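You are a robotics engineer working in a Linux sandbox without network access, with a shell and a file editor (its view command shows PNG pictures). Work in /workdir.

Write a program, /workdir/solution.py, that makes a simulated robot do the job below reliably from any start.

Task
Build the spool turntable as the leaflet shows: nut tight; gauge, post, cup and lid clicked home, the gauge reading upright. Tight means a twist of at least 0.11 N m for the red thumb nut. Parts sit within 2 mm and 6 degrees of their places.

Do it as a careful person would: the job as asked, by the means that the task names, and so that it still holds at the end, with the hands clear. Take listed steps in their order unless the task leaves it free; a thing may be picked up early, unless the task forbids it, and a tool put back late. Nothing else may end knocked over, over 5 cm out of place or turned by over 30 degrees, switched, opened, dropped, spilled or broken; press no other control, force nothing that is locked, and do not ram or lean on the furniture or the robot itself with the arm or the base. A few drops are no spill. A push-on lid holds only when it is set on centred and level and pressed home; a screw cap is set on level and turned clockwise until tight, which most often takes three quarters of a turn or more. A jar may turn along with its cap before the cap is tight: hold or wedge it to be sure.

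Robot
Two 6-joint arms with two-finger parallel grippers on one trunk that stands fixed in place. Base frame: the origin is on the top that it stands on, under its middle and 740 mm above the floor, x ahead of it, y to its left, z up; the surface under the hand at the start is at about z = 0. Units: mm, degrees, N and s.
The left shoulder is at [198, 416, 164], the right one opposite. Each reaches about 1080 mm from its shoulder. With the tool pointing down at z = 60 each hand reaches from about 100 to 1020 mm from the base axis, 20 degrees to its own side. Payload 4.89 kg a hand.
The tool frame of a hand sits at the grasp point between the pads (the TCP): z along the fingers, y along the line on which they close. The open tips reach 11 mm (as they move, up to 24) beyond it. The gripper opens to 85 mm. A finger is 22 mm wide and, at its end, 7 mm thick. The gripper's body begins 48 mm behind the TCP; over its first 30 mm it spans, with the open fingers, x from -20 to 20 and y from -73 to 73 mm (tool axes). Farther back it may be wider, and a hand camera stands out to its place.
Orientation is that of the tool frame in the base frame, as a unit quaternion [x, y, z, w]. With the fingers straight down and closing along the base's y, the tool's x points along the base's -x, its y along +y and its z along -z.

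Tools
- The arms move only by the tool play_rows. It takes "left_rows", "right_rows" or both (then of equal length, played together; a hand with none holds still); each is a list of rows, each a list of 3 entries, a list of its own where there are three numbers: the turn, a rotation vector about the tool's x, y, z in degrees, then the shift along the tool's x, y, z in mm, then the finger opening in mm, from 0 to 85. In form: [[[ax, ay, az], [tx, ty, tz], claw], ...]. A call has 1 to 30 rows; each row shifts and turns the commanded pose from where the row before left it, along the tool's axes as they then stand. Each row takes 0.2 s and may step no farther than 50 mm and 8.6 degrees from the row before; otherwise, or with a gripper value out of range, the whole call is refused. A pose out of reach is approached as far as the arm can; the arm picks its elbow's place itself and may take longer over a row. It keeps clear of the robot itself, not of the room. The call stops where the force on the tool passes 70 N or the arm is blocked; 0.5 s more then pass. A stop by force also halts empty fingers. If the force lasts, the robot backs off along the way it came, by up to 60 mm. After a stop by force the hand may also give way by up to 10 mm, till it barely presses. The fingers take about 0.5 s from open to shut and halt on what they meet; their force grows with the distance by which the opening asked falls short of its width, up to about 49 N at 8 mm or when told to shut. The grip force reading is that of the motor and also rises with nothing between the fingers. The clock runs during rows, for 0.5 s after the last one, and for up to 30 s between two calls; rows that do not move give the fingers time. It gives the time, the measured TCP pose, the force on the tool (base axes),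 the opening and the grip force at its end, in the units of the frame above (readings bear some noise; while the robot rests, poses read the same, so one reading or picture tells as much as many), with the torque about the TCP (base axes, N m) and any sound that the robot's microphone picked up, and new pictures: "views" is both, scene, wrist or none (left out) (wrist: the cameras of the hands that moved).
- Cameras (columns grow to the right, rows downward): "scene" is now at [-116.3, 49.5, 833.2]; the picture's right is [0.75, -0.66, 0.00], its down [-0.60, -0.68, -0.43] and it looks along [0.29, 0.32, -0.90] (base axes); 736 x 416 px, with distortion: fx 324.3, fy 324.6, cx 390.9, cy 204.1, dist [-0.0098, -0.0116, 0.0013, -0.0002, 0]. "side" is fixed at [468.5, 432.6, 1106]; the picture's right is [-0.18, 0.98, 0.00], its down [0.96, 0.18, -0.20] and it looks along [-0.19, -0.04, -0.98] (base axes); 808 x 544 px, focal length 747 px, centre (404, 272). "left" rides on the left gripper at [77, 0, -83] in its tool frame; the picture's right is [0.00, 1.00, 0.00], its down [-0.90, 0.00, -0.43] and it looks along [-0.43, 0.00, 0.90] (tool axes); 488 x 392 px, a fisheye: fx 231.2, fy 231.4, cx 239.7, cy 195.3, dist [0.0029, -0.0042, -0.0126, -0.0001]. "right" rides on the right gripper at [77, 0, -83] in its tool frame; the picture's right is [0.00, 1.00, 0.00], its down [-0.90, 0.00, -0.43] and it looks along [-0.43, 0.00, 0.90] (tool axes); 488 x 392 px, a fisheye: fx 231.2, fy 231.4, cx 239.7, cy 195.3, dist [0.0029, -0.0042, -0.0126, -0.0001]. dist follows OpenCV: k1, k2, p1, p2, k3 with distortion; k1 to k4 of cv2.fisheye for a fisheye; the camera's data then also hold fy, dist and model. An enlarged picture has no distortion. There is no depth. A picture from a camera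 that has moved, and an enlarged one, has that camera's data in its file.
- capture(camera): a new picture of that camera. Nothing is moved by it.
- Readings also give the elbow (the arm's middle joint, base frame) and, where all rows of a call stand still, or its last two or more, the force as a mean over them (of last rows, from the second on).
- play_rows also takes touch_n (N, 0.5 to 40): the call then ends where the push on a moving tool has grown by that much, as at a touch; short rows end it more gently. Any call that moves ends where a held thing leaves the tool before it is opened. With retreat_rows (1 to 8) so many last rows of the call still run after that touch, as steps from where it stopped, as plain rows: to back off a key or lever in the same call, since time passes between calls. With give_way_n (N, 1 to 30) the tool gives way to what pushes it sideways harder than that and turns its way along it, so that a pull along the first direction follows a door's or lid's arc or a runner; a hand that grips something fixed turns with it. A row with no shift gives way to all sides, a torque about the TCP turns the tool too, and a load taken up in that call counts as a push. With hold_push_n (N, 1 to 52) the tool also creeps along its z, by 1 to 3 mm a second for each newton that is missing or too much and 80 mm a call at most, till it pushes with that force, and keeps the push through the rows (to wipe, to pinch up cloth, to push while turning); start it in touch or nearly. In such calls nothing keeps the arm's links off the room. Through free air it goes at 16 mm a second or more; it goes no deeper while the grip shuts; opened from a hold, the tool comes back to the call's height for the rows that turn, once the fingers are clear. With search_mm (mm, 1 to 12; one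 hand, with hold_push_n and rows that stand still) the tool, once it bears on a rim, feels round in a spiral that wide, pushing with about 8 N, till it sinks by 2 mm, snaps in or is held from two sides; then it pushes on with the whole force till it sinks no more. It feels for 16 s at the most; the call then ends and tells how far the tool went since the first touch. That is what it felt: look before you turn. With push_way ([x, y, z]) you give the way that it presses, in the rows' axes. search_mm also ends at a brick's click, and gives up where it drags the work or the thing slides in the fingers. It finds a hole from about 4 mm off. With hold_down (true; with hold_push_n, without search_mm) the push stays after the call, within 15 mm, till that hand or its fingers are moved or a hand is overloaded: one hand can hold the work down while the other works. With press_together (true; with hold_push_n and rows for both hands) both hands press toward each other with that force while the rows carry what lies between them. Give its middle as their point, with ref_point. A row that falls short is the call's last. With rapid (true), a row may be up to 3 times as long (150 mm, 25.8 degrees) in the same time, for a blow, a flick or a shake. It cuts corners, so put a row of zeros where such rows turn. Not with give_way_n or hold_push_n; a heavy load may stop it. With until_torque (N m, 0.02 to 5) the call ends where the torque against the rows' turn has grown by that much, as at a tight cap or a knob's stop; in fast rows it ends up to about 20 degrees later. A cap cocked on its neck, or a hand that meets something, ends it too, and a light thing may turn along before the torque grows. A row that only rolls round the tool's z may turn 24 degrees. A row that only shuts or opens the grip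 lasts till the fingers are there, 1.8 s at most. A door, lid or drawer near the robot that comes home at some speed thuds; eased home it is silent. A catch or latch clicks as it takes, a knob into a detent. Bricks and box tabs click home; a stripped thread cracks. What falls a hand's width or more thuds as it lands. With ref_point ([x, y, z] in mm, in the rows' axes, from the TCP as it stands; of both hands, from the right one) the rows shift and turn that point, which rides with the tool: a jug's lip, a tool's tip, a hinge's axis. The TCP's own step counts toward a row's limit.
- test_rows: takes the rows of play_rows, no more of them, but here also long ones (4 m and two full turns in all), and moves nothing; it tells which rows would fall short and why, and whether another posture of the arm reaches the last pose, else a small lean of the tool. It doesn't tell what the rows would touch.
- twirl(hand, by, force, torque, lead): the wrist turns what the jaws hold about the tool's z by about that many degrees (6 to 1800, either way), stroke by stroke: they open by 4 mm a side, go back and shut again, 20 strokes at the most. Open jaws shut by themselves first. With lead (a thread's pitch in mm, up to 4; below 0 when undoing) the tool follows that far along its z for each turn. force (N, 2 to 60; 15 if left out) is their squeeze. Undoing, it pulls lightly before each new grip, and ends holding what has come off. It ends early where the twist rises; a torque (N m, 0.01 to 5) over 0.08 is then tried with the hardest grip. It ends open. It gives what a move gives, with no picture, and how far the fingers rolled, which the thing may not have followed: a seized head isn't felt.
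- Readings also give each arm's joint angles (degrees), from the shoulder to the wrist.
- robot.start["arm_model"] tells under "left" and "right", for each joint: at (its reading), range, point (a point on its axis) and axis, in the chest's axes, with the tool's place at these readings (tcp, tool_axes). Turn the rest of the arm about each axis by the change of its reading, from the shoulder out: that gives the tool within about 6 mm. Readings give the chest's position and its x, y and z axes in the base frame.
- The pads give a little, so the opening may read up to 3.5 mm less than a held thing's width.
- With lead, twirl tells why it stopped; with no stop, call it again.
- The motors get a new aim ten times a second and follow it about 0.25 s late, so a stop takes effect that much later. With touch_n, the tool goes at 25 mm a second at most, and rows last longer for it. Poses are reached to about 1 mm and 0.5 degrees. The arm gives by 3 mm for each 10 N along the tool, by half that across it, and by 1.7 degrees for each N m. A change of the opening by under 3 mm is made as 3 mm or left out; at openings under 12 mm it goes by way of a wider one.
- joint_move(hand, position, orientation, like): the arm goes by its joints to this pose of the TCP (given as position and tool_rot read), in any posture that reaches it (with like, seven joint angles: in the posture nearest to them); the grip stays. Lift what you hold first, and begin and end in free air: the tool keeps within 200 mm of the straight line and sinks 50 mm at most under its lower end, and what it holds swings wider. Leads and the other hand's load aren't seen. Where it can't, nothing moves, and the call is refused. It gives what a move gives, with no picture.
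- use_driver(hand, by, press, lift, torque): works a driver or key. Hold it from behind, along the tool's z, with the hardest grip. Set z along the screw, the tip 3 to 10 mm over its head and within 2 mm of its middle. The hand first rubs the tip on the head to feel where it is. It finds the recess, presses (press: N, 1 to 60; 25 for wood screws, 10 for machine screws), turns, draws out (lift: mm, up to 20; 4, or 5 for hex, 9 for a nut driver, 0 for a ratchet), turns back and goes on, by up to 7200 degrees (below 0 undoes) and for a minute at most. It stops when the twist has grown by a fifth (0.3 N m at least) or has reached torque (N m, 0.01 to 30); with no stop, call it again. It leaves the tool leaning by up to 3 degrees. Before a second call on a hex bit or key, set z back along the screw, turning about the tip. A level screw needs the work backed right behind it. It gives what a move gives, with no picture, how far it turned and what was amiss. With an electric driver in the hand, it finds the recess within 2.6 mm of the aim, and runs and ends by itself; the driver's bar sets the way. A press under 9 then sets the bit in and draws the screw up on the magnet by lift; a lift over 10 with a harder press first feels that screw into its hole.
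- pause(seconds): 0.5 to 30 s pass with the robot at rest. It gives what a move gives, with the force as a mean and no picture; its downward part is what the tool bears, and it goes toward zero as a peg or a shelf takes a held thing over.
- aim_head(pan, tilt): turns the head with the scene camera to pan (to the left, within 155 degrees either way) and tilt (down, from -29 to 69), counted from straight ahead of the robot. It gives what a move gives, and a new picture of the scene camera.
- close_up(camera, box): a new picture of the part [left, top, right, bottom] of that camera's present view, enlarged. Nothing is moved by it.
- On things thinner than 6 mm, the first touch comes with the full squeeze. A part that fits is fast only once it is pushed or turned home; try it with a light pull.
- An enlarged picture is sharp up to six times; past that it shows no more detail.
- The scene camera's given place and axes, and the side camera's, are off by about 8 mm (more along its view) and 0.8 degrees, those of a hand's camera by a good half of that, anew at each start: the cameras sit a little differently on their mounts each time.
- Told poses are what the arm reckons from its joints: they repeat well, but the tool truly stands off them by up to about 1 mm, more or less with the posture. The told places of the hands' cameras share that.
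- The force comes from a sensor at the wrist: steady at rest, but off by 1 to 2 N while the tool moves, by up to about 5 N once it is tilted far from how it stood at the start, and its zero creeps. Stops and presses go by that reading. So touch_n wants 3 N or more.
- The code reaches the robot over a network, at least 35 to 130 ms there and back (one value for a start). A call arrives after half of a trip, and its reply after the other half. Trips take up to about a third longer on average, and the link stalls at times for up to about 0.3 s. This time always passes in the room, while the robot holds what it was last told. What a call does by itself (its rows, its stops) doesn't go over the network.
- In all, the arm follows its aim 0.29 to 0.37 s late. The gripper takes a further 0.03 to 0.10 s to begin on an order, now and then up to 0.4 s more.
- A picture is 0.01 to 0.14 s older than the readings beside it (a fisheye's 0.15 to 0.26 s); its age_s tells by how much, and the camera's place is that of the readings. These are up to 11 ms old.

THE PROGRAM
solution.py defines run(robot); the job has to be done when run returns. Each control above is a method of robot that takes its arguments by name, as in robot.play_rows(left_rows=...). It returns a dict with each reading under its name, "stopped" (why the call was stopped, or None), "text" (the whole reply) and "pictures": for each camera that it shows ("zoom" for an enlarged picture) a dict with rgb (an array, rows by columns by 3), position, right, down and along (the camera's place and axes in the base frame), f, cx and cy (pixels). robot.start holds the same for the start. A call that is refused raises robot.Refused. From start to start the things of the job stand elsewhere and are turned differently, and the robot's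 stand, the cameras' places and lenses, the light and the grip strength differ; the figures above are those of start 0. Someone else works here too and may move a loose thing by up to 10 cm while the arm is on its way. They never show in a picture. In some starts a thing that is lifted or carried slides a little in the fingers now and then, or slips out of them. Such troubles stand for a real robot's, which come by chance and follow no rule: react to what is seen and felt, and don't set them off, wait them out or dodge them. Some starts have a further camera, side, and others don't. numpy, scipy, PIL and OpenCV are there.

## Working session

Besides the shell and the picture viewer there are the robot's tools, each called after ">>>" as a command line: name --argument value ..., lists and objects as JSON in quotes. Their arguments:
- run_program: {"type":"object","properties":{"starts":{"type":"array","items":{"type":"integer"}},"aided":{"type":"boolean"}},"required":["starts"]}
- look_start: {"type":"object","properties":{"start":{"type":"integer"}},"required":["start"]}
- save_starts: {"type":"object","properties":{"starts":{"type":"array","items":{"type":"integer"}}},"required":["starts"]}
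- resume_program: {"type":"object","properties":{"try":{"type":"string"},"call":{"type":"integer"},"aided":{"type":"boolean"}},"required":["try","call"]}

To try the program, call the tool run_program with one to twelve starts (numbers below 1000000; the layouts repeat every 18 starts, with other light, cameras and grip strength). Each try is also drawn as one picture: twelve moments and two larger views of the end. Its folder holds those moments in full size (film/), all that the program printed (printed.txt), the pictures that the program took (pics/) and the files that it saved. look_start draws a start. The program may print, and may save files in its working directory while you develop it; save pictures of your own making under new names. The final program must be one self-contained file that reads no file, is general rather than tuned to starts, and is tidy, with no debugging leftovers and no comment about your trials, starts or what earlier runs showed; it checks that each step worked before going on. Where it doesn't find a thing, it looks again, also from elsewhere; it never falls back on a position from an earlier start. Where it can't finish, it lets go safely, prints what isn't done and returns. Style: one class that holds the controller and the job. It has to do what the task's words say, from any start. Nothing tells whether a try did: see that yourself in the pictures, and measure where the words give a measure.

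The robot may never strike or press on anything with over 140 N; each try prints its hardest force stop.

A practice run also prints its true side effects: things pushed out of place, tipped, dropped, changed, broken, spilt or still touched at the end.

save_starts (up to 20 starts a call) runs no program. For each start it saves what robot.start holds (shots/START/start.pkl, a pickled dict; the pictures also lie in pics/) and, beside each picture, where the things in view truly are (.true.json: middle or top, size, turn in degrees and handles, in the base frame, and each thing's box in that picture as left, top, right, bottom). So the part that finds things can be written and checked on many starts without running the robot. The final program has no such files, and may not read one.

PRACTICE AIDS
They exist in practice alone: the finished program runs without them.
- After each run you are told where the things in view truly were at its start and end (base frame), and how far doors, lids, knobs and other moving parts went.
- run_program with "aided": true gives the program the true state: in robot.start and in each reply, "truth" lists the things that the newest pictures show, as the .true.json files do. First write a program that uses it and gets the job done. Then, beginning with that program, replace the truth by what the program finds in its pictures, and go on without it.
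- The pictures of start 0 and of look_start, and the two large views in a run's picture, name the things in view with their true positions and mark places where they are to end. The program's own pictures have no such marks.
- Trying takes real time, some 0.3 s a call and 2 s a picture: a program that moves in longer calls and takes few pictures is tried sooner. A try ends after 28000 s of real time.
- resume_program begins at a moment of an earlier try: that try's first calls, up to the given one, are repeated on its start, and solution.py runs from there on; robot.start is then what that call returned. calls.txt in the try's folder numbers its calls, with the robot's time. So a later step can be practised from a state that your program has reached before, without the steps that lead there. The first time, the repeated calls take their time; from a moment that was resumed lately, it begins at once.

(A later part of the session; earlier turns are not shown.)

```bash
cd /workdir/dev; sed -n 1,420p p1_geometry.py
```

```text
"""Builds the spool turntable with both arms, guided by the two hand cameras.

Every thing is modelled as a few drums and slabs. The models are matched to the
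edges in the pictures to find where things are, and the same models keep the
hands clear of them. Lengths are in mm, angles in degrees, forces in N.
"""

from contextlib import suppress
from itertools import compress, islice, product, takewhile
from math import acos, asin, atan2, cos, degrees, hypot, radians, sin
from types import SimpleNamespace as Record

import cv2
import numpy as np
from scipy.spatial.transform import Rotation

UP = np.array([0.0, 0.0, 1.0])
ON_TABLE = np.eye(6)[[0, 1]]
ON_TABLE_TURNING = np.eye(6)[[0, 1, 5]]
IN_SPACE = np.eye(6)[[0, 1, 2]]
IN_SPACE_TURNING = np.eye(6)[[0, 1, 2, 5]]

# --------------------------------------------------------------------------- the kit


def drum(radius, bottom, top, bevel=0.0, bore=0.0, funnel=0.0, at=(0.0, 0.0)):
    """An upright cylinder with a bevelled top edge and, maybe, a funnelled bore."""
    return Record(radius=radius, bottom=bottom, top=top, bevel=bevel, bore=bore,
                  funnel=funnel, at=np.array(at, float))


def slab(length, width, bottom, top, corner=0.0):
    """A plate with rounded corners, centred on the thing's origin."""
    return Record(half=np.array([length, width]) / 2, bottom=bottom, top=top, corner=corner)


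def shape(colour, drums=(), plate=None, grip=None, repeat=0):
    """grip: width between the fingers, and their lowest height over the thing's foot.
    repeat: the turn after which it looks the same again; 0 for a round thing."""
    reach = np.linalg.norm(plate.half) if plate and not drums else max(
        [np.linalg.norm(d.at) + d.radius for d in drums] + [max(plate.half) if plate else 0])
    top = max([d.top for d in drums] + [plate.top if plate else 0])
    return Record(colour=colour, drums=drums, plate=plate, grip=grip, repeat=repeat,
                  reach=reach, top=top, span=hypot(reach, max(top, 0.7 * reach if plate else 0)))


MIDDLE, STUD, GAUGE_RING, SOCKET = (0.0, 0.0), (-25.0, 0.0), (76.0, -36.0), (80.0, 41.5)
POD_RINGS = [(-91.0, -50.0), (-91.0, 50.0)]
BASE_CORNERS = [(110, 70), (-110, 70), (-110, -70), (110, -70)]
POCKETS = [(36 * cos(radians(a)), 36 * sin(radians(a))) for a in range(0, 360, 60)]
TRAY_SEATS = list(product((-46.0, 0.0, 46.0), (-23.0, 23.0)))

SHAPES = {
    "leaflet": shape("grey", plate=slab(297, 420, -150, 0), repeat=360),
    "base": shape("grey", [drum(5, 12, 51.2, 1, at=STUD), drum(3, 51.2, 62, 1.2, at=STUD),
                           drum(24.4, 12, 19.2, 0, 21.25, 1.2, GAUGE_RING),
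                           drum(12, 12, 30, 0, 8.2, 1.2, SOCKET)]
                  + [drum(16.6, 12, 24, 0, 13.35, 1.2, at) for at in POD_RINGS],
                  slab(220, 140, 0, 12, 10), (10, 36), 360),
    "tray": shape("grey", [drum(10, 5, 9, at=at) for at in TRAY_SEATS],
                  slab(140, 90, 0, 5, 6), repeat=180),
    "spool": shape("grey", [drum(50, 41, 44, 0, 26, 2), drum(46.5, 3, 41), drum(50, 0, 3)],
                   grip=(26, 18)),
    "platter": shape("blue", [drum(54.7, 0, 5), drum(25.4, 5, 19, 2, 5.2)], grip=(50.8, 6.5)),
    "race": shape("grey", [drum(50, 0, 3), drum(15, 3, 14, 0, 5.2)], grip=(30, 4.5)),
    "cage": shape("orange", [drum(50, 0, 6), drum(20, 6, 14.5, 0, 15.4)]
                  + [drum(0, 6, 6, 0, 8.3, at=at) for at in POCKETS], grip=(40, 7.3), repeat=60),
    "gauge": shape("grey", [drum(21, 0, 17.2, 1)], slab(30, 20, 17.2, 17.2), (42, 8.7), 360),
    "pod": shape("grey", [drum(13, 35, 40, 1.2), drum(12.95, 5, 35), drum(13, 1.2, 5), drum(11.8, 0, 1.2)],
                 grip=(26, 19)),
    "cup": shape("yellow", [drum(15, 0, 21.3, 0, 11.3, 1.1)], grip=(30, 4)),
    "lid": shape("teal", [drum(15, 0, 14, 1)], grip=(30, 3)),
    "felt": shape("pink", [drum(11, 0, 18, 1)], grip=(22, 9.7)),
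    "nut": shape("red", [drum(10.9, 0, 13, 0, 3), drum(0, 13, 13, 0, 4)], grip=(22, 2.5)),
    "post": shape("grey", [drum(8, 0, 38), drum(5, 38, 47, 1.2)], grip=(16, 21)),
    "stud": shape("grey", [drum(5, 12, 62)], grip=(10, 36)),
    "column": shape("grey", [drum(75, 0, 30), drum(66, 30, 220)]),
    "mast": shape("grey", [drum(46, 0, 115), drum(36, 90, 115, at=(42, 0)),
                           drum(30, 115, 300, at=(-10, 0))]),
    "ball": shape("grey", [drum(7, 2, 16, 3)], grip=(16, 5)),
}
DISCS = ("race", "cage", "platter", "spool")
REVERSIBLE = ("pod", "felt", "spool")
LIKE_THEIR_SITES = ("pod", "gauge", "post")
TELLTALES = {"gauge": (6.0, 17.2), "lid": (11.3, 0.0), "nut": (5.1, 0.0)}
BALL_RADIUS = 8.0
SPOOL_WALL = 36.8
FELT_PINCH = 2.5
LEAFLET_SLOPE = 62.0
NUT_HOME, NUT_TORQUE, THREAD_PITCH = 51.2, 0.18, 1.0


def fitting(kind, hand, support, site, entry, seat, clicks=False):
    """A step of the leaflet: a part goes to a site on its support. Its foot begins to
    engage at the height `entry` over the table and comes to rest at `seat`."""
    where = np.add(SUPPORTS[support], site)
    hover = max(entry, 63 if tuple(where) == STUD else 0) + 9
    return Record(kind=kind, hand=hand, support=support, site=site, where=where, hover=hover,
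                  entry=entry, seat=seat, clicks=clicks)


SUPPORTS = {"base": MIDDLE, "race": STUD, "cage": STUD, "platter": STUD, "post": SOCKET, "cup": SOCKET}
STEPS = [
    *(fitting("pod", "left", "base", site, 24, 12) for site in POD_RINGS),
    fitting("gauge", "right", "base", GAUGE_RING, 19.2, 12, clicks=True),
    fitting("race", "left", "base", STUD, 51.2, 12),
    fitting("cage", "left", "race", MIDDLE, 26, 15),
    *(fitting("ball", "left", "cage", site, 21, 15) for site in POCKETS),
    fitting("platter", "right", "base", STUD, 51.2, 31),
    fitting("nut", "right", "base", STUD, 62, 57),
    fitting("post", "right", "base", SOCKET, 30, 12, clicks=True),
    fitting("cup", "right", "post", MIDDLE, 59, 50, clicks=True),
    fitting("felt", "right", "cup", MIDDLE, 71.3, 63.3),
    fitting("lid", "right", "cup", MIDDLE, 81.3, 71.3, clicks=True),
    fitting("spool", "right", "platter", MIDDLE, 50, 36),
]


def run_of(steps):
    """The first steps, as far as one hand does them."""
    return list(takewhile(lambda step: step.hand == steps[0].hand, steps))


# Colours as log(red / green), log(blue / green) and log(green), less those of the mat.
COLOURS = [
    ("mat", (0, 0, -0.1)), ("grey", (0.24, 0.11, 0.42)), ("grey", (0.23, 0.16, -0.7)),
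    ("orange", (0.82, -0.45, -0.26)), ("blue", (-0.22, 0.65, -0.26)),
    ("pink", (0.62, 0.25, -0.04)), ("red", (1.05, 0.05, -0.5)), ("yellow", (0.42, -0.9, 0.15)),
    ("teal", (-0.55, 0.12, 0.1)), ("green", (-0.6, -0.6, -0.5)),
]

# --------------------------------------------------------------------------- the robot

SIDES = {"left": 1.0, "right": -1.0}
CAMERA_AT = np.array([77.0, 0.0, -83.0])
CAMERA_AXES = Rotation.from_euler("xyz", [-25.52, 0, 90], degrees=True).as_matrix()
HAND_BODY = np.array(
    [(x, y, z) for x, z in ((0, -48), *product((-21, 21), (-48, -64, -80))) for y in range(-74, 75, 16)]
    + [(radius * cos(a), radius * sin(a), z) for a in np.arange(14) * np.pi / 7
       for radius, z in ((46, -92), (46, -112), (46, -150), (65, -210), (65, -300))]
    + [CAMERA_AT + corner for corner in product((-22, -7, 7, 22), (-22, -7, 7, 22), (-22, 22))])
MAST, MAST_FRONT = np.array([-160.0, 0.0, 250.0]), (-50.0, 0.0)
PITCHES = (0, -10, -20, 10, -30, -40)
STEEP_PITCHES = range(-60, 31, 5)
APPROACH, RELEASE = 12.0, 7.0
FIXTURES = [("column", (60, 420, 0)), ("column", (60, -420, 0)), ("mast", (0, 0, 0))]


def turn(vector):
    """The rotation matrix of a rotation vector in degrees."""
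    return cv2.Rodrigues(np.radians(np.asarray(vector, float)))[0]


def turn_between(first, second):
    """The rotation vector from one orientation to another, in the axes of the first."""
    return Rotation.from_matrix(first.T @ second).as_rotvec(degrees=True)


def wrap(angle, period=360):
    return (angle + period / 2) % period - period / 2


def heading(rot):
    """The turn of a thing about the vertical."""
    return degrees(atan2(-rot[0, 1], rot[1, 1]))


def tilt_of(rot):
    """How far a thing is from upright."""
    return degrees(acos(np.clip(rot[2, 2], -1, 1)))


def stance(yaw, pitch=0.0):
    """The tool pointing down with its camera on the -x side, tipped by pitch (below 0:
    toward the camera's side) and then turned by yaw."""
    return turn([0, 0, yaw]) @ turn([0, 180 - pitch, 0])


def pitch_of(rot):
    return degrees(asin(np.clip(-rot[2, 0], -1, 1)))


def tip_length(opening):
    """How far the fingertips reach beyond the TCP."""
    return float(np.interp(opening, [0, 16, 30, 42, 50, 70, 85],
                           [24.3, 24.4, 23.7, 22.4, 21.0, 16.4, 11.2]))


def hand_points(opening):
    """Points on the outside of the fingers, the gripper and its camera, in tool axes."""
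    inner, tip = opening / 2, tip_length(opening)
    points = []
    for back, thick in ((0, 7.3), (8, 7.3), (17, 8), (27, 15), (37, 24), (50, 34)):
        points += [(x, side * y, tip - back) for x in (-11, -5.5, 0, 5.5, 11)
                   for y in (inner, inner + thick) for side in (-1, 1)]
    points += [(x, side * (inner + y), tip - back) for x in (-18, 18) for side in (-1, 1)
               for back, y in ((48, 6), (48, 18), (60, 0), (60, 14), (60, 28))]
    return np.vstack([points, HAND_BODY])


def grip_pose(part, yaw, pitch):
    """The tool's pose when it grips a standing part at this yaw and pitch."""
    width, low = part.shape.grip
    rot, side = stance(yaw, pitch), 1 if pitch > 0 else -1
    inset = 11 * cos(radians(pitch)) * (1 - abs(pitch) / 55)
    if part.kind == "ball":
        inset, low = 6 - abs(pitch) / 7, low if part.on else low / 2
    corner = part.pos + low * UP + turn([0, 0, yaw]) @ (-side * inset, 0, 0)
    aside = SPOOL_WALL if part.kind == "spool" else 0.0
    return corner - rot @ (11 * side, aside, tip_length(width)), rot


def grip_width(part, rot):
    """How wide a part is between fingers that take it in this orientation."""
    return part.shape.top if abs(part.rot[:, 2] @ rot[:, 1]) > 0.7 else part.shape.grip[0]


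def rescue_grips(part):
    """The tool poses that grip a part however it lies, with the fingers closing level:
    across it or, if it lies on its side, also from end to end."""
    axis, tilt = part.rot[:, 2], tilt_of(part.rot)
    toward = degrees(atan2(axis[1], axis[0]))
    yaws = toward + np.arange(0, 360, 90 if 75 < tilt < 105 else 180 if 6 < tilt < 170 else 30)
    if tilt < (65 if part.kind in DISCS else 40):
        lean = Rotation.align_vectors([axis], [UP])[0].as_matrix()
        for yaw, pitch, higher in product(yaws, (20, *PITCHES), (0, 2)):
            pos, rot = grip_pose(thing(part.kind, higher * UP), yaw, pitch)
            yield part.pos + lean @ pos, lean @ rot
    elif part.kind not in DISCS:
        for yaw, pitch, depth in product(yaws, STEEP_PITCHES, (10, 7, 5.5, 4.5)):
            inside = depth / (cos(radians(pitch)) + abs(sin(radians(pitch))))
            rot = stance(yaw, pitch)
            point = np.sign(pitch) * (11 - inside), 0, tip_length(grip_width(part, rot)) - inside
            yield middle_of(part) - rot @ point, rot


def grip_on(hand, part, pos, rot):
    """How a part lies in a hand that is at this pose."""
    return Record(hand=hand, part=part, pos=(part.pos - pos) @ rot, rot=rot.T @ part.rot,
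                  width=grip_width(part, rot), origin=part.pos.copy(), score=None)


def resting_pitch(grip):
    """The tool's pitch at which a held part is best stood on the table, and how poorly."""
    part = grip.part
    body = skin(part.shape) @ grip.rot.T + grip.pos
    fingers = hand_points(grip.width + RELEASE)
    options = []
    for pitch in STEEP_PITCHES:
        rot = stance(0, pitch)
        drop = max(0.0, (body @ rot[2]).min() - (fingers @ rot[2]).min())
        lean = 0.0 if part.kind == "ball" else unsteadiness(part, rot @ grip.rot)
        options.append((lean + drop / 8 + abs(pitch) / 400, pitch))
    return min(options)[::-1]


def off_line(point, first, second):
    """The distance of a point from the line between two others."""
    way = second - first
    along = min(1.0, max(0.0, (point - first) @ way / (way @ way)))
    return float(np.linalg.norm(point - first - along * way))


def wrist_roll(hand, pos, rot):
    """The last joint's angle at this tool pose; None if the arm can't take the pose
    with its elbow up and clear of the robot."""
    side, along = SIDES[hand], rot[:, 2]
    foot = np.array([60.0, 420.0 * side, 0.0])
    hub = foot + 164 * UP
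    wrist = pos - 242 * along - hub
    out = hypot(wrist[0], wrist[1])
    if out < 150:
        return None
    swing = atan2(wrist[1], wrist[0]) + side * asin(134 / out)
    ahead = np.array([cos(swing), sin(swing), 0])
    aside = side * np.array([sin(swing), -cos(swing), 0])
    if abs(swing) > radians(167) or abs(along @ aside) > 0.82:
        return None
    link = ahead * -(along @ UP) + UP * (along @ ahead)
    link /= np.linalg.norm(link)
    span = wrist - 100 * link - 134 * aside
    bend = (span @ span - 425 ** 2 - 392 ** 2) / (2 * 425 * 392)
    if not cos(radians(157.5)) < bend < cos(radians(10)):
        return None
    lean = atan2(span @ ahead, span[2]) - atan2(392 * sin(acos(bend)), 425 + 392 * bend)
    elbow = hub + 425 * (sin(lean) * ahead + cos(lean) * UP)
    shoulder, upper_end, lower_end = hub + 138 * aside, elbow + 138 * aside, hub + span
    camera, body = pos + rot @ CAMERA_AT, pos - 90 * along
    other = foot * [1, -1, 1]
    roll = degrees(atan2(np.cross(link, rot[:, 0]) @ along, -link @ rot[:, 0]))
    margins = [
        168 - abs(roll),
        lower_end[2] - 135,
        off_line(camera, foot, hub) - 105,
        min(off_line(camera, hub, shoulder), off_line(camera, shoulder, upper_end)) - 114,
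        off_line(camera, elbow, lower_end) - 112,
        min(off_line(body, hub, shoulder), off_line(body, shoulder, upper_end)) - 146,
        off_line(MAST, shoulder, upper_end) - 228,
        hypot(*(upper_end - MAST)[:2]) - 185,
        off_line(np.array([*MAST_FRONT, min(340, lower_end[2])]), lower_end, lower_end + 134 * aside) - 82,
        off_line(camera, other, other + 200 * UP) - 108,
        min(off_line(body + k * rot[:, 1], other, other + 200 * UP) - least
            for k, least in ((-50, 128), (0, 133), (50, 128))),
    ]
    return roll if min(margins) > 0 else None


def well_in_reach(hand, pos, rot, spare=8.0):
    """Whether the arm can take this pose and those a little to each side of it."""
    return all(wrist_roll(hand, pos + spare * np.array(way), rot) is not None
               for way in ((1, 0, 0), (-1, 0, 0), (0, 1, 0), (0, -1, 0)))


def in_reach(step, pos, rot, spare=8.0):
    """Whether a step's hand gets to its site while the base stands at this pose."""
    part = thing(step.kind, pos + rot @ (*step.where, step.seat))
    yaws = range(0, 360, 30)
    if step.kind == "nut":
        return sum(well_in_reach(step.hand, *grip_pose(part, yaw, 0), spare) for yaw in yaws) > 10
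    return any(well_in_reach(step.hand, *grip_pose(part, yaw, pitch), spare)
               for pitch in PITCHES for yaw in yaws)


# --------------------------------------------------------------------------- solids


def thing(kind, pos, rot=None):
    """A thing of the kit at a place; `on` is the thing that carries it, if any."""
    return Record(kind=kind, shape=SHAPES[kind], pos=np.array(pos, float),
                  rot=np.eye(3) if rot is None else rot, on=None, marks=None)


def middle_of(item):
    return item.pos + item.shape.top / 2 * item.rot[:, 2]


def turned_over(item):
    return thing(item.kind, item.pos + item.shape.top * item.rot[:, 2], item.rot @ turn([180, 0, 0]))


def tipping(item):
    """The ways in which a round thing can move: three shifts, and two tips about its middle."""
    tips = [np.r_[np.cross(np.radians(axis), item.pos - middle_of(item)), axis] for axis in item.rot.T[:2]]
    return np.vstack([IN_SPACE, tips])


def ways_to_fall(kind):
    """The turns from upright, as rotation vectors, from which a dropped part is matched."""
    tilts = [15, 32, 50] if kind in DISCS else [25, 60, 90] if kind in REVERSIBLE else [25, 60, 90, 120, 155]
    spins = [tilt * np.array([cos(radians(a)), sin(radians(a)), 0])
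             for tilt in tilts for a in range(0, 360, 30 if tilt in (50, 90) else 60)]
    return [(0, 0, 0)] + spins + [(180, 0, 0)] * (kind not in REVERSIBLE + DISCS)


def unsteadiness(part, rot):
    """How poorly a part ends up if let go in this orientation: under 1 if it is sure to
    stand, 1.5 if it lies on its side, more if it may end upside down."""
    tilt = tilt_of(rot)
    tilt = min(tilt, 180 - tilt) if part.kind in REVERSIBLE else tilt
    steady = degrees(atan2(part.shape.reach, part.shape.top / 2))
    return min(tilt / (0.75 * steady), 1.5 + abs(tilt - 90) / (90 - steady))


def move_together(things, shift, spin):
    """Turns the things about the first one's origin, then shifts them."""
    pivot = things[0].pos.copy()
    for each in things:
        each.pos = pivot + spin @ (each.pos - pivot) + shift
        each.rot = spin @ each.rot


def gaps(item, points):
    """The distances of points from a thing; below 0 inside it."""
    local = (points - item.pos) @ item.rot
    solids = [(np.linalg.norm(local[..., :2] - d.at, axis=-1) - d.radius, d)
              for d in item.shape.drums if d.radius]
    plate = item.shape.plate
    if plate:
        edge = np.abs(local[..., :2]) - plate.half + plate.corner
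        solids.append((np.linalg.norm(np.maximum(edge, 0), axis=-1)
                       + np.minimum(edge.max(-1), 0) - plate.corner, plate))
    nearest = np.inf
    for beside, solid in solids:
        over = np.maximum(local[..., 2] - solid.top, solid.bottom - local[..., 2])
        outside = np.hypot(np.maximum(beside, 0), np.maximum(over, 0))
        nearest = np.minimum(nearest, outside + np.minimum(np.maximum(beside, over), 0))
    return nearest


def ring(at, radius, height, step):
    """Points round a level circle, with their tangents."""
    angle = np.linspace(0, 2 * np.pi, max(12, int(2 * np.pi * radius / step)), endpoint=False)
    c, s = np.cos(angle), np.sin(angle)
    return np.c_[at[0] + radius * c, at[1] + radius * s, 0 * c + height], np.c_[-s, c, 0 * c]


def skin(form):
    """Points on the underside and round the rims of a round part, in its own axes."""
    widest = max(form.drums, key=lambda d: d.radius)
    rims = [(radius, 0) for radius in np.arange(widest.radius, 0, -9)]
    rims += [(d.radius, d.top) for d in form.drums if d.radius]
    return np.vstack([ring(MIDDLE, radius, height, 8)[0] for radius, height in rims])


def line(first, second, step):
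    """Points along a straight edge, short of its ends, with their tangents."""
    first, second = np.array(first, float), np.array(second, float)
    length = np.linalg.norm(second - first)
    count = max(1, int(length / step))
    points = first + (np.arange(count)[:, None] + 0.5) / count * (second - first)
    return points, np.tile((second - first) / length, (count, 1))


def edges(item, eye, step):
    """Points and tangents of the rims and outlines that a thing may show to an eye."""
    if item.marks is not None:
        return item.marks[0] @ item.rot.T + item.pos, item.marks[1] @ item.rot.T
    eye = (eye - item.pos) @ item.rot
    found = []
    if item.kind == "ball":
```

```bash
cd /workdir/dev; sed -n 420,680p p1_geometry.py; cat off.py; cat /tmp/o2.py
```

```text
    if item.kind == "ball":
        points, tangents = ring((0, 0), BALL_RADIUS, 0, step / 2)
        facing = Rotation.align_vectors([eye - BALL_RADIUS * UP], [UP])[0]
        found.append((facing.apply(points) + BALL_RADIUS * UP, facing.apply(tangents)))
    for d in item.shape.drums if item.kind != "ball" else ():
        rims = {(d.radius - d.bevel, d.top), (d.radius, d.top - d.bevel), (d.radius, d.bottom),
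                (d.bore + d.funnel, d.top), (d.bore, d.top - d.funnel)}
        found += [ring(d.at, radius, height, step) for radius, height in sorted(rims) if radius]
        way = eye[:2] - d.at
        if d.top - d.bottom > 4 and np.linalg.norm(way) > d.radius + 1:
            for sign in (-1, 1):
                angle = atan2(way[1], way[0]) + sign * acos(d.radius / np.linalg.norm(way))
                x, y = d.at + d.radius * np.array([cos(angle), sin(angle)])
                found.append(line((x, y, d.bottom), (x, y, d.top - d.bevel), step / 2))
    plate = item.shape.plate
    if plate:
        for axis, sign in product((0, 1), (-1, 1)):
            ends = np.zeros((2, 3))
            ends[:, axis] = sign * plate.half[axis]
            ends[:, 1 - axis] = np.array([-1, 1]) * (plate.half[1 - axis] - plate.corner)
            side_seen = plate.bottom == 0 and sign * eye[axis] > plate.half[axis]
            found.append(line(*(ends + (0 if side_seen else plate.top) * UP), step))
    points, tangents = (np.vstack(each) for each in zip(*found))
    return points @ item.rot.T + item.pos, tangents @ item.rot.T


def behind_box(points, eye, low, high):
    """Which points an upright box hides from an eye."""
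    way = eye - points + 1e-9
    first, second = (np.array(low) - points) / way, (np.array(high) - points) / way
    enter, leave = np.minimum(first, second).max(1), np.maximum(first, second).min(1)
    return np.maximum(enter, 0) < np.minimum(leave, 1)


def behind(item, points, eye):
    """Which points a thing hides from an eye."""
    points, eye = (points - item.pos) @ item.rot, (eye - item.pos) @ item.rot
    way = eye - points + 1e-9
    hidden = np.zeros(len(points), bool)
    for d in item.shape.drums:
        if d.radius and item.kind != "ball":
            ends = (np.array([[d.bottom + 0.1], [d.top - d.bevel - 0.1]]) - points[:, 2]) / way[:, 2]
            enter, leave = np.maximum(ends.min(0), 0), np.minimum(ends.max(0), 1)
            start, run = points[:, :2] - d.at, way[:, :2]
            closest = np.clip(-(start * run).sum(1) / (run * run).sum(1), enter, leave)
            near, far = (np.linalg.norm(start + t[:, None] * run, axis=1) for t in (closest, leave))
            hidden |= (enter < leave) & (near < d.radius - 0.1) & (far > d.bore + d.funnel)
    plate = item.shape.plate
    if plate and plate.top > plate.bottom:
        hidden |= behind_box(points, eye, (*(1 - plate.half), plate.bottom),
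                             (*(plate.half - 1), plate.top - 0.5))
    return hidden


def behind_hand(view, points):
    """Which points the hand hides from its own camera."""
    points, eye = (points - view.pos) @ view.rot, (view.eye - view.pos) @ view.rot
    inner, tip = view.opening / 2, tip_length(view.opening)
    hidden = behind_box(points, eye, (-40, -75, -200), (28, 75, -42))
    for flip in ([1, 1, 1], [1, -1, 1]):
        for low, high in (((-12, inner - 1, -48), (12, inner + 9, tip + 1)),
                          ((-15, inner - 1, -48), (15, inner + 26, tip - 22)),
                          ((-20, 3, -60), (20, inner + 45, tip - 40))):
            hidden |= behind_box(points * flip, eye * flip, low, high)
    return hidden


# --------------------------------------------------------------------------- pictures


def mount_view(view, mount):
    """Places a view's camera, given its mount's offset (shift, then turn) on the hand."""
    view.eye = view.pos + view.rot @ (CAMERA_AT + mount[:3])
    view.axes = view.rot @ CAMERA_AXES @ turn(mount[3:])


def project(view, points):
    """The pixels of points in a view."""
    local = (points - view.eye) @ view.axes
    if view.dist is None:
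        return local[..., :2] / np.maximum(local[..., 2:], 1) * view.focal + view.centre
    aside = np.maximum(np.linalg.norm(local[..., :2], axis=-1, keepdims=True), 1e-9)
    angle = np.minimum(np.arctan2(aside, local[..., 2:]), 1.5)
    bent = angle * np.polyval([*view.dist[::-1], 1], angle ** 2)
    return local[..., :2] / aside * bent * view.focal + view.centre


def in_picture(view, pixels, border=3):
    height, width = view.rgb.shape[:2]
    return ((pixels > border) & (pixels < [width - 1 - border, height - 1 - border])).all(-1)


def sample(image, pixels, interpolation=cv2.INTER_LINEAR):
    """An image's values at a grid of pixels; 0 outside."""
    return np.concatenate([cv2.remap(image, pixels[k:k + 30000].astype(np.float32), None, interpolation)
                           for k in range(0, len(pixels), 30000)])


def edge_field(view):
    """For each pixel: how clearly an edge runs there, and its doubled direction."""
    if view.field is None:
        dx, dy = (cv2.Sobel(view.soft, -1, *order) / 8 for order in ((1, 0), (0, 1)))
        xx, yy, xy = (dx * dx).sum(2), (dy * dy).sum(2), (dx * dy).sum(2)
        view.noise = float(np.sqrt(np.percentile(xx + yy, 30))) + 0.003
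        view.field = np.dstack([xx - yy, 2 * xy]) / (xx + yy + (5 * view.noise) ** 2)[..., None]
    return view.field


def sharpness(view, item):
    """To how many pixels the edges of a thing can be matched."""
    return max(0.8, 0.2 * view.focal[0] / np.linalg.norm(item.pos - view.eye))


def edge_agreement(view, pixels, normals, blur):
    """How well each row of pixels lies on edges with these normals: 0 by chance, 1 at best."""
    field = sample(cv2.GaussianBlur(edge_field(view), (0, 0), blur), pixels)
    doubled = np.c_[normals[:, 0] ** 2 - normals[:, 1] ** 2, 2 * normals.prod(1)]
    return field.reshape(len(pixels), -1) @ doubled.astype(np.float32).ravel() / len(normals)


def nearest_edges(view, pixels, normals, span):
    """The offsets along the normals to the strongest edges nearby, and which were found."""
    edge_field(view)
    offsets = np.arange(-span - 1, span + 1.01, 0.5)
    across = pixels[:, None] + normals[:, None] * offsets[:, None]
    along = normals[:, None, ::-1] * [-1, 1]
    profile = sum(sample(view.soft, across + k * along, cv2.INTER_CUBIC) for k in (-1.2, 0, 1.2)) / 3
    slope = np.linalg.norm(profile[:, 2:] - profile[:, :-2], axis=2)
    peak = np.clip(slope.argmax(1), 1, slope.shape[1] - 2)
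    before, at, after = (slope[np.arange(len(peak)), peak + k] for k in (-1, 0, 1))
    exact = offsets[peak + 1] + 0.25 * (before - after) / np.minimum(before - 2 * at + after, -1e-6)
    return exact, (at >= before) & (at >= after) & (at > 3 * view.noise)


def robust_step(slopes, misses, scale, stiffness):
    """The change of the unknowns that best removes the misses, with outliers played down."""
    step = np.zeros(slopes.shape[1])
    for _ in range(6):
        weighted = slopes.T / (1 + ((misses - slopes @ step) / scale) ** 2)
        step = np.linalg.solve(weighted @ slopes + np.diag(stiffness), weighted @ misses)
    return step


def figures_on_top(view, gauge):
    """How far the ink on the gauge's display lies toward its upper edge, where the bold
    figures are: below 0 if the gauge is in truth turned by half a turn."""
    x, y = np.meshgrid(np.arange(-14, 14.1, 0.25), np.arange(-9, 9.1, 0.25))
    face = np.dstack([x, y, 0 * x + gauge.shape.top]) @ gauge.rot.T + gauge.pos
    shade = np.log(sample(view.soft[..., 1], project(view, face)) + 1)
    ink = cv2.morphologyEx(shade, cv2.MORPH_BLACKHAT, np.ones((13, 13)))
    return float((ink * y).sum() / (ink.sum() + 1e-9))


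def telltale(view, part):
    """The evidence that a part is this way round: one of its faces has print or a rim on
    a certain ring, while the other is plain there."""
    radius, height = TELLTALES[part.kind]
    points = ring(MIDDLE, radius, height, 0.5)[0] @ part.rot.T + part.pos
    toward = (view.eye - part.pos) @ part.rot[:, 2] / np.linalg.norm(view.eye - part.pos)
    edginess = np.linalg.norm(sample(edge_field(view), project(view, points)[None]), axis=2).mean()
    return (edginess - 0.2) * max(0.0, (toward if height else -toward) - 0.25)


def marks_on(view, part):
    """Points and tangents, in a part's axes, of the sharp edges that an enlarged picture
    shows on it. They tell a slide in the fingers better than the model's edges do."""
    field = edge_field(view)
    dx, dy = (np.int16(cv2.Sobel(view.soft, -1, *order) * 8 / view.noise) for order in ((1, 0), (0, 1)))
    pixels = np.argwhere(cv2.Canny(dx, dy, 500, 900, L2gradient=True))[:, ::-1]
    pixels = pixels[::len(pixels) // 2500 + 1]
    rays = np.c_[(pixels - view.centre) / view.focal, np.ones(len(pixels))] @ view.axes.T
    depths = (middle_of(part) - view.eye) @ view.axes[:, 2] + np.linspace(-1, 1, 160) * part.shape.span
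    spots = view.eye + rays[:, None] * depths[:, None]
    if part.kind == "ball":
        hits = np.linalg.norm(spots - part.pos - BALL_RADIUS * part.rot[:, 2], axis=2) < BALL_RADIUS + 0.3
    else:
        hits = gaps(part, spots) < 0.5
    points = spots[np.arange(len(spots)), hits.argmax(1)]
    doubled = field[pixels[:, 1], pixels[:, 0]]
    angles = np.arctan2(doubled[:, 1], doubled[:, 0]) / 2
    tangents = np.c_[-np.sin(angles), np.cos(angles)] @ view.axes[:, :2].T
    kept = hits.any(1) & ~behind_hand(view, points)
    return (points[kept] - part.pos) @ part.rot, tangents[kept] @ part.rot


def shine(view, middles):
    """How much a ball at each of these middles would outshine its surroundings, its rim and
    its darkest spot: a mirror ball shows the bright room, ringed by what it lies on."""
    rays = middles - view.eye
    first = np.cross(rays, view.axes[:, 1])
    frames = np.stack([first, np.cross(rays, first)], 1)
    frames /= np.linalg.norm(frames, axis=2, keepdims=True)
    step, radii = (1.0, (7.5, 10.5)) if view.dist is None else (2.0, (10.5,))
    disc = np.vstack([ring(MIDDLE, radius, 0, step)[0] for radius in np.arange(4, 0, -step)])
    inner, *rings = (sample(view.soft.min(2) ** 2, project(view, middles[:, None] + points[:, :2] @ frames))
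                     for points in (disc, *(ring(MIDDLE, radius, 0, 2 * step)[0] for radius in radii)))
    dark, bright = np.percentile(inner, (3, 98), axis=1)
    return bright / (np.max([dark, *(np.percentile(each, 80, axis=1) for each in rings)], axis=0) + 1)


def gleams(view, ball):
    """Whether an enlarged picture shows a ball at its place."""
    return shine(view, ball.pos[None] + BALL_RADIUS * UP)[0] > 1.58


def colour_mask(view, colour):
    """1 at the pixels that are nearer to this colour than to any other known one."""
    if view.colours is None:
        red, green, blue = cv2.split(np.log(view.soft ** 2 + 4))
        tint = np.dstack([red - green, blue - green, green])
        mat = (tint[..., 0] < -0.08) & (tint[..., 1] < 0.02) & (tint[..., :2].sum(2) < -0.2)
        tint -= np.median(tint[mat], axis=0) if mat.mean() > 0.02 else (-0.23, -0.14, 4.9)
        view.colours = np.argmin([(((tint - known) * (1, 1, 0.25)) ** 2).sum(2)
                                  for _, known in COLOURS], axis=0)
    return np.array([name == colour for name, _ in COLOURS], np.float32)[view.colours]


def likely_places(view, kind, around, reach):
    """Things of a kind wherever the mat round a point shows a patch of their colour and
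    size, each with how well the patch suits."""
    form = SHAPES[kind]
    cell, border = (4.0, 12.0) if form.reach > 30 else (1.5, 6.0)
    face = form.plate if form.reach > 60 else max(form.drums, key=lambda d: d.radius)
    steps = np.arange(-reach - form.reach, reach + form.reach, cell)
    ground = np.dstack([*np.meshgrid(around[0] + steps, around[1] + steps),
                        np.full((len(steps),) * 2, face.top)])
    pixels = project(view, ground)
    coloured, mat = (sample(colour_mask(view, name), pixels) for name in (form.colour, "mat"))
    size = int((1.3 * form.reach + border) / cell)
    offsets = np.dstack(np.meshgrid(*[np.arange(-size, size + 1) * cell] * 2))
    yaws = range(-40, 41, 5) if kind == "leaflet" else range(-180, 0, 9) if form.reach > 60 else [0]
    scores = []
    for yaw in yaws:
        local = offsets @ turn([0, 0, yaw])[:2, :2]
        if kind == "leaflet":
            outside = np.maximum(-local[..., 0], np.abs(local[..., 1]) - face.half[1])
            outside[local[..., 0] > 20] = np.inf
        elif face is form.plate:
            outside = (np.abs(local) - face.half).max(2)
        else:
            outside = np.linalg.norm(local, axis=2) - face.radius
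            outside[outside < face.bore - face.radius] = np.inf
        inside, rim = outside < 0, (outside > 1) & (outside < 1 + border)
        scores.append(np.prod([cv2.filter2D(image, -1, mask / mask.sum(), borderType=cv2.BORDER_CONSTANT)
                               for image, mask in ((coloured, inside), (mat, rim))], axis=0))
    best, found = np.max(scores, axis=0), []
    while len(found) < 8 and best.max() > 0.25:
        row, column = np.unravel_index(best.argmax(), best.shape)
        item = thing(kind, [*ground[row, column, :2], 0],
                     turn([0, 0, yaws[np.argmax([score[row, column] for score in scores])]]))
        if kind == "leaflet":
            item.rot = item.rot @ turn([0, -LEAFLET_SLOPE, 0])
            item.pos += face.half[0] * item.rot[:, 0]
        found.append((float(best[row, column]), item))
        cv2.circle(best, (int(column), int(row)), int(max(form.reach, 20) / cell), 0, -1)
    return found
import sys,pickle,time,glob,re; sys.path.insert(0,'/workdir/dev')
from sol import *
import sol
from mont import mont
np.set_printoptions(precision=2,suppress=True,linewidth=220)
def builder():
    st=pickle.load(open('/workdir/shots/0/start.pkl','rb'))
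    return TurntableBuilder(Record(start=st,Refused=ValueError))
def view(d,mount=None):
    v=Record(hand=d['hand'],pos=d['pos'].copy(),rot=d['rot'],opening=d['opening'],focal=d['focal'],dist=d['dist'],centre=d['centre'],field=None,colours=None,d=d)
    v.rgb=cv2.imdecode(d['png'],1); v.soft=np.sqrt(cv2.GaussianBlur(v.rgb.astype(np.float32),(0,0),0.8)+4)
    mount_view(v,d['mount'] if mount is None else mount); return v
def load(run): return pickle.load(open(glob.glob(f'/workdir/runs/{run}')[0]+'/views.pkl','rb'))
def world(d):
    T=[thing(k,p,r) for k,p,r,on,h in d['things']]
    for t,(k,p,r,on,h) in zip(T,d['things']):
        t.on=next((u for u in T if u.kind==on),None); t.isheld=h
    return T
def draw(b,v,subjects,scale=1,col=(255,0,255),im=None,gain=True):
    if im is None:
        im=v.rgb.astype('f4'); im=np.clip(im*(230/np.percentile(im,99.5) if gain else 1),0,255).astype('u1')
        im=cv2.resize(im,None,fx=scale,fy=scale,interpolation=cv2.INTER_CUBIC)
    for s in subjects:
        P,px,n,_=b.outline(v,[s],ON_TABLE)
        for u in (px+.5)*scale-.5: cv2.circle(im,(int(round(u[0])),int(round(u[1]))),0 if scale<1.5 else 1,col,-1)
    return im
def truth(run,when='start'):
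    pass
def snap(run,step):
    c,blob=pickle.load(open(glob.glob(f'/workdir/runs/{run}')[0]+'/snaps.pkl','rb'))[step]
    b=builder(); vars(b).update(pickle.loads(blob)); b.tried=[]
    for t in b.things: t.shape=SHAPES[t.kind]; t.marks=None
    return b
import sys; sys.path.insert(0,'/workdir/dev')
from cases import *
for b,p in cases():
    print('=====',p.kind,middle_of(p),'base',b.known('base').pos,'walls',b.walls)
    for hand in SIDES:
        seen=set()
        for pos,rot in rescue_grips(p):
            r=[wrist_roll(hand,pos+h*UP,rot) is not None for h in (0,20,35,70)]
            if not r[0]: continue
            pts=hand_points(grip_width(p,rot)+APPROACH); rooms=b.room(pts@rot.T+[[pos],[pos+9*UP]],[p]); m=(rooms-CLEARANCE*(pts[:,2]<-32))
            key=(round(heading(rot)),round(pitch_of(rot)))
            if key in seen and m.min()<0.4: continue
            if (key,1) in seen: continue
            seen.add(key)
            if m.min()>=0.4: seen.add((key,1))
            print(hand,key,np.array(r,int),'room',m.min(1).round(1),pts[m[0].argmin()])
```

```bash
cd /workdir/dev; cat p2_core.py
```

```text
# --------------------------------------------------------------------------- the job

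TALLEST = 70.0
CLEARANCE, LOAD_CLEARANCE, DOUBTFUL_CLEARANCE = 7.0, 11.0, 22.0
ATTEMPTS = 10
STANDBY = {"left": ((250.0, 820.0, 280.0), 65.0), "right": ((330.0, 60.0, 280.0), 45.0)}
PARKING = {"left": ((-333.0, 695.0, 330.0), 145.0), "right": ((360.0, -230.0, 330.0), 20.0)}

TABLE_MIDDLE = (300, 440)
KIT_BORDER = -120
FREE_PLACES = np.array(list(product(range(100, 461, 20), range(-40, 861, 20), [0.0])))
LOOKOUTS = {
    "left": [(130, 760, 30), (390, 720, 0), (380, 450, 0), (480, 820, 20), (250, 850, 90)],
    "right": [(380, 130, 0), (130, 130, 0), (320, 290, 50), (480, 60, 30), (250, 60, 90)],
}
CALIBRATION_VIEWS = [(0, 0, 150), (0, -30, 80), (75, 0, 70), (40, 22, 90), (-40, 22, 90), (-75, 0, 70)]
# How far a calibration's unknowns commonly stray: the camera's shift and turn on the hand,
# then the shift of the part that is looked at, whose height is that of the table.
CALIBRATION_SPREAD, SIGHTING_SPREAD = np.array([3, 3, 6, 0.3, 0.3, 0.3, 50, 50, 0.4]), 0.2
KIT = ("leaflet base tray spool platter race cage gauge pod pod cup lid felt nut post").split()


def headroom(part):
    """How far the hand has to be able to rise from its grip on a part."""
    return max(TALLEST - part.pos[2], 35)


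class TurntableBuilder:
    """Looks, moves and builds. A move that goes wrong raises RuntimeError; a thing, a view
    or a way that can't be found raises LookupError."""

    def __init__(self, robot):
        self.robot = robot
        self.troubles = (RuntimeError, LookupError, robot.Refused)
        self.state = robot.start
        self.lens = {hand: robot.start["pictures"][hand] for hand in SIDES}
        self.mount = {hand: np.zeros(6) for hand in SIDES}
        self.table = {hand: 0.0 for hand in SIDES}
        self.opening = {hand: 85.0 for hand in SIDES}
        self.aim = {hand: self.pose(hand) for hand in SIDES}
        self.things = [thing(*each) for each in FIXTURES]
        self.walls = np.array([610.0, 1020.0])
        self.steps = [Record(**vars(step), part=None) for step in STEPS]
        self.tried = []
        self.vain_picks = 0
        self.held = None
        self.clicked = False

    # ----------------------------------------------------------------------- moving

    def call(self, name, **arguments):
        self.state = getattr(self.robot, name)(**arguments)
        sounds = self.state["text"].partition("heard:")[2]
        self.clicked |= "snap" in sounds or "click" in sounds
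        return self.state

    def pose(self, hand):
        """The tool's measured place, with heights counted from the table, and its axes."""
        return (np.array(self.state[hand + "_position"]) - self.table[hand] * UP,
                Rotation.from_quat(self.state[hand + "_tool_rot"]).as_matrix())

    def rows(self, hand, path):
        """The rows that lead from the commanded pose through a list of poses."""
        poses = [self.aim[hand]] + path
        return [[turn_between(rot, next_rot).tolist(), ((next_pos - pos) @ rot).tolist(),
                 float(self.opening[hand])]
                for (pos, rot), (next_pos, next_rot) in zip(poses, poses[1:])]

    def play(self, hand, path, pace=40.0, rest=0, **options):
        """Moves through the poses at up to `pace` a row, then stands for `rest` rows.
        Returns why the robot stopped early, if it did."""
        poses, steps = [self.aim[hand]] + list(path), []
        for (pos, rot), (next_pos, next_rot) in zip(poses, poses[1:]):
            spin = turn_between(rot, next_rot)
            count = int(max(np.linalg.norm(next_pos - pos) / pace, np.linalg.norm(spin) / 8)) + 1
            steps += [(pos + (next_pos - pos) * k / count, rot @ turn(spin * k / count))
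                      for k in range(1, count + 1)]
        steps += [poses[-1]] * rest
        for first in range(0, len(steps), 30):
            part = steps[first:first + 30]
            reply = self.call("play_rows", **{hand + "_rows": self.rows(hand, part)}, **options)
            self.aim[hand] = self.pose(hand) if reply["stopped"] else part[-1]
            if self.held and "left the tool" in (reply["stopped"] or ""):
                raise RuntimeError(f"the {self.let_go().kind} slipped out of the fingers")
            if reply["stopped"]:
                return reply["stopped"]
        return None

    def glide(self, hand, path, pace=40.0):
        """Moves through free air and makes sure that the hand arrives."""
        goal_pos, goal_rot = path[-1]
        for _ in range(3):
            stopped = self.play(hand, path, pace, rest=3)
            if stopped and "left the tool" not in stopped:
                raise RuntimeError(f"the {hand} hand was stopped: {stopped}")
            pos, rot = self.pose(hand)
            if (np.linalg.norm(pos - goal_pos) < 1.5
                    and np.linalg.norm(turn_between(rot, goal_rot)) < 0.9):
                return
            self.aim[hand] = pos, rot
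            if (np.linalg.norm(self.state[hand + "_ft_force"]) > 10
                    or len(path) > 1 and np.linalg.norm(pos - goal_pos) > 25):
                break
            path = path[-1:]
        raise RuntimeError(f"the {hand} hand fell short")

    def set_fingers(self, hand, opening):
        self.opening[hand] = float(np.clip(opening, 0, 85))
        self.play(hand, [], rest=3)
        return self.state[hand + "_width"]

    def follow_hand(self):
        """Puts the held part where the hand has it now, and returns it."""
        pos, rot = self.pose(self.held.hand)
        part = self.held.part
        part.pos, part.rot = pos + rot @ self.held.pos, rot @ self.held.rot
        return part

    def let_go(self):
        """Counts the part as no longer held, and returns it."""
        part = self.follow_hand()
        part.marks = self.held = None
        return part

    def room(self, points, ignore=()):
        """The distances of points from the table, the walls and all things, up to 40."""
        nearest = np.minimum(points[..., 2], 40)
        nearest = np.minimum(nearest, (self.walls - points[..., :2]).min(-1))
        for item in self.things:
            near = np.linalg.norm(points[..., :2] - item.pos[:2], axis=-1) < item.shape.span + 40
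            if near.any() and not any(item is other for other in ignore):
                nearest[near] = np.minimum(nearest[near], gaps(item, points[near]))
        return nearest

    def carried_points(self, hand):
        """Points on the hand and on what it holds, in tool axes."""
        points = [hand_points(self.opening[hand])] if not self.held else []
        points.append(hand_points(self.state[hand + "_width"]))
        if self.held and self.held.hand == hand:
            points.append(skin(self.held.part.shape) @ self.held.rot.T + self.held.pos)
        return np.vstack(points)

    def routes(self, hand, pos, rot, lowest, clearance):
        """Ways to a pose that keep low but clear of all things, the best ones first."""
        start, start_rot = self.aim[hand]
        way = pos - start
        aside = np.cross(UP, way) / max(hypot(way[0], way[1]), 60)
        homeward = ((400, 420 * SIDES[hand], 0) - start - way / 2) * [1, 1, 0]
        homeward /= np.linalg.norm(homeward) + 1
        bows = sorted([(bow, side * bow * aside) for bow in (15, 30, 50, 80, 130, 220) for side in (1, -1)]
                      + [(bow, bow * homeward) for bow in (0, 50, 100, 200)], key=lambda each: each[0])
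        yaw, swing = heading(start_rot), wrap(heading(rot) - heading(start_rot))
        pitch, tipping = pitch_of(start_rot), pitch_of(rot) - pitch_of(start_rot)
        points, ignore = self.carried_points(hand), [self.held.part] if self.held else []
        ends = [self.room(points @ axes.T + place + clearance * UP, ignore).min() - 0.5
                for place, axes in (self.aim[hand], (pos, rot))]
        found = []
        for detour, swing in ((0, swing), (300, swing - np.copysign(360, swing))):
            for bow, bulge in bows:
                found.sort(key=lambda each: each[0])
                while found and found[0][0] <= detour + bow:
                    yield found.pop(0)[1]
                count = min(26, 2 + int(np.linalg.norm(way) / 12 + bow / 8 + abs(swing) / 12))
                shares = np.linspace(0, 1, count + 1)[:, None]
                places = start + way * shares + bulge * 4 * shares * (1 - shares)
                places[:, 2] = floor = max(lowest, min(start[2], pos[2]))
                axes = [stance(yaw + swing * t, pitch + tipping * t) for t in shares[:, 0]]
                swept = np.array([points @ each.T for each in axes])
                needs = np.min([least + np.linalg.norm((places - end)[:, :2], axis=1) / 5
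                                for least, end in zip(ends, (start, pos))], axis=0).clip(max=clearance)
                low = np.ones(count + 1, bool)
                while low.any() and places[:, 2].max() < floor + 150:
                    low[low] = self.room(swept[low] + places[low, None], ignore).min(1) < needs[low]
                    places[low, 2] += 4
                heights = np.r_[start[2], places[:, 2], pos[2]]
                places[:, 2] = np.max([heights[:-2], heights[1:-1], heights[2:]], axis=0)
                path = list(zip(places, axes))
                rolls = [wrist_roll(hand, *pose) for pose in path[1:]]
                if not low.any() and None not in rolls and np.abs(np.diff(rolls)).max() < 90:
                    climb = places[:, 2].mean() - floor
                    found.append((detour + bow + (12 if self.held else 5) * climb, path))
        yield from (path for _, path in sorted(found, key=lambda each: each[0]))

    def can_follow(self, hand, path):
        return "fall short" not in self.robot.test_rows(**{hand + "_rows": self.rows(hand, path)})["text"]

    def travel(self, hand, pos, rot, opening=None, lowest=0.0, clearance=CLEARANCE):
        """Takes the hand to a pose by a way that is in reach and clear of all things."""
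        if opening is not None:
            self.opening[hand] = float(opening)
        self.tried.append((hand, pos, rot, 20))
        for path in islice(self.routes(hand, pos, rot, lowest, clearance), 12):
            path.append((pos, rot))
            if self.can_follow(hand, path):
                self.glide(hand, path, 16.0 if self.held else 45.0)
                self.tried.pop()
                return
        raise LookupError(f"no clear way for the {hand} hand")

    def misgiving(self, hand, pos, rot):
        """How much poses like this one have failed during the present step."""
        return sum(weight for other, place, axes, weight in self.tried
                   if hand == other and hypot(*(pos - place)[:2]) < 60 and np.trace(rot.T @ axes) > 2.9)

    def park(self, hand):
        if np.linalg.norm(self.aim[hand][0] - PARKING[hand][0]) > 5:
            for place, yaw in (STANDBY[hand], PARKING[hand]):
                self.travel(hand, np.array(place), stance(yaw), lowest=TALLEST + 60)

    def bring_in(self, hand):
        """Gets the other arm out of the way and this one over the work."""
        self.park("right" if hand == "left" else "left")
        if np.linalg.norm(self.aim[hand][0] - PARKING[hand][0]) < 5:
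            self.travel(hand, np.array(STANDBY[hand][0]), stance(STANDBY[hand][1]))

    # ----------------------------------------------------------------------- seeing

    def look(self, hand, at=None, radius=0.0):
        """A picture of the hand's camera; enlarged round a point if one is given."""
        pos, rot = self.pose(hand)
        lens = self.lens[hand]
        view = Record(hand=hand, pos=pos, rot=rot, opening=self.state[hand + "_width"],
                      focal=np.array([lens["f"], lens["fy"]]), dist=lens["dist"],
                      centre=np.array([lens["cx"], lens["cy"]]), field=None, colours=None)
        mount_view(view, self.mount[hand])
        if at is None:
            picture = self.robot.capture(camera=hand)["pictures"][hand]
        else:
            size = np.array(lens["rgb"].shape[1::-1])
            half = int(np.clip(1.1 * lens["f"] * radius / np.linalg.norm(at - view.eye), 44, 150))
            middle = np.clip(project(view, at), half, size - half).astype(int)
            box = [*(middle - half).tolist(), *(middle + half).tolist()]
            picture = self.robot.close_up(camera=hand, box=box)["pictures"]["zoom"]
            view.focal, view.dist = np.array([picture["f"]] * 2), None
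            view.centre = np.array([picture["cx"], picture["cy"]])
        axes = np.array([picture[name] for name in ("right", "down", "along")]).T
        view.rot = Rotation.from_matrix(axes @ CAMERA_AXES.T).as_matrix()
        view.rgb = np.asarray(picture["rgb"])
        view.soft = np.sqrt(cv2.GaussianBlur(view.rgb.astype(np.float32), (0, 0), 0.8) + 4)
        mount_view(view, self.mount[hand])
        if self.held and self.held.hand == hand:
            self.held.part.pos = pos + view.rot @ self.held.pos
            self.held.part.rot = view.rot @ self.held.rot
        return view

    def in_sight(self, view, points, subjects):
        """Which points are in the picture and hidden by nothing that is known."""
        seen = in_picture(view, project(view, points)) & ~behind_hand(view, points)
        others = [item for item in self.things if not any(item is each for each in subjects)]
        for item in [each for each in subjects if each.marks is None] + others:
            seen &= ~behind(item, points, view.eye)
        return seen

    def outline(self, view, subjects, ways):
        """The subjects' visible edge points, their pixels and normals, and how the pixels
        move as the subjects move in each of the ways (a shift and a turn each)."""
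        step = (12 if view.dist is None else 4) * np.linalg.norm(subjects[0].pos - view.eye) / view.focal[0]
        points, tangents = (np.vstack(each) for each in
                            zip(*(edges(item, view.eye, step) for item in subjects)))
        seen = self.in_sight(view, points, subjects)
        points, tangents = points[seen], tangents[seen]
        pixels = project(view, points)
        along = project(view, points + 0.1 * tangents) - pixels
        normals = along[:, ::-1] * [-1, 1] / (np.linalg.norm(along, axis=1, keepdims=True) + 1e-9)
        moves = [way[:3] + np.cross(np.radians(way[3:]), points - subjects[0].pos) for way in ways]
        slopes = np.dstack([10 * (project(view, points + 0.1 * move) - pixels) for move in moves])
        return points, pixels, normals, slopes

    def agreement(self, view, subjects):
        """How well the subjects' edges lie on the picture's: 0 by chance, 1 at best."""
        points, pixels, normals, _ = self.outline(view, subjects, ON_TABLE)
        if len(points) < 12:
            return 0.0
        return float(edge_agreement(view, pixels[None], normals, sharpness(view, subjects[0]))[0])

    def match(self, views, subjects, ways, spans):
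        """Moves the subjects together, in the given ways and by up to their spans, to
        where their edges lie on the pictures'. Returns how well they then agree."""
        spans, budget = np.array(spans, float), 6000 if len(ways) < 5 else 600

        def outlines():
            found = [(view, *self.outline(view, subjects, ways)) for view in views]
            return [each for each in found if len(each[1]) >= 12]

        def apply(amounts):
            change = amounts @ ways
            move_together(subjects, change[:3], turn(change[3:]))

        fine, blur = max(sharpness(view, subjects[0]) for view in views), np.inf
        while blur > fine and (shown := outlines()):
            rates = np.sqrt((np.vstack([each[4] for each in shown]) ** 2).sum(1).mean(0))
            blur = max(fine, min(0.6 * blur, (np.prod(2 * spans * rates) / budget) ** (1 / len(ways))))
            counts = np.minimum(np.ceil(spans * rates / blur), 60).astype(int)
            grid = np.stack(np.meshgrid(*(np.arange(-n, n + 1) * span / n for n, span
                                          in zip(counts, spans))), -1).reshape(-1, len(ways))
            scores = 0
            for view, points, pixels, normals, slopes in shown:
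                few = slice(None, None, len(points) * len(shown) // 160 + 1)
                shifted = pixels[few] + (slopes[few] @ grid.T.astype(np.float32)).transpose(2, 0, 1)
                scores = scores + edge_agreement(view, shifted, normals[few], blur)
            apply(grid[scores.argmax()])
            spans = np.minimum(spans, (2.5 if len(ways) < 5 else 1.2) * blur / rates)
        for span in (2.5 * fine, 2 * fine, 1.6 * fine):
            equations = []
            for view, _, pixels, normals, slopes in outlines():
                misses, found = nearest_edges(view, pixels, normals, span)
                equations.append(np.c_[np.einsum("ni,nik->nk", normals, slopes), misses][found])
            if equations:
                equations = np.vstack(equations)
                apply(robust_step(equations[:, :-1], equations[:, -1], 0.6 * fine, 0.2 * rates ** 2))
        return float(np.mean([self.agreement(view, subjects) for view in views]))

    def colour_share(self, view, subjects):
        """The share of the first subject's upper faces that shows its own colour."""
        item = subjects[0]
        if item.shape.drums and item.kind not in ("base", "tray"):
            points = np.vstack([ring(d.at, radius, d.top + 0.2, 3)[0] for d in item.shape.drums
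                                for radius in np.arange(d.radius - 2, d.bore + 1, -2.5)])
        else:
            plate = item.shape.plate
            spread = np.array(list(product(np.linspace(-0.9, 0.9, 12), repeat=2)))
            points = np.c_[spread * plate.half, np.full(len(spread), plate.top + 0.2)]
        points = points @ item.rot.T + item.pos
        points = points[self.in_sight(view, points, subjects)]
        if len(points) < 5:
            return 0.0
        return float(sample(colour_mask(view, item.shape.colour), project(view, points)[None]).mean())

    def group(self, carrier):
        """A thing and all that it carries."""
        return [carrier] + [item for item in self.things if item.on is carrier]
```

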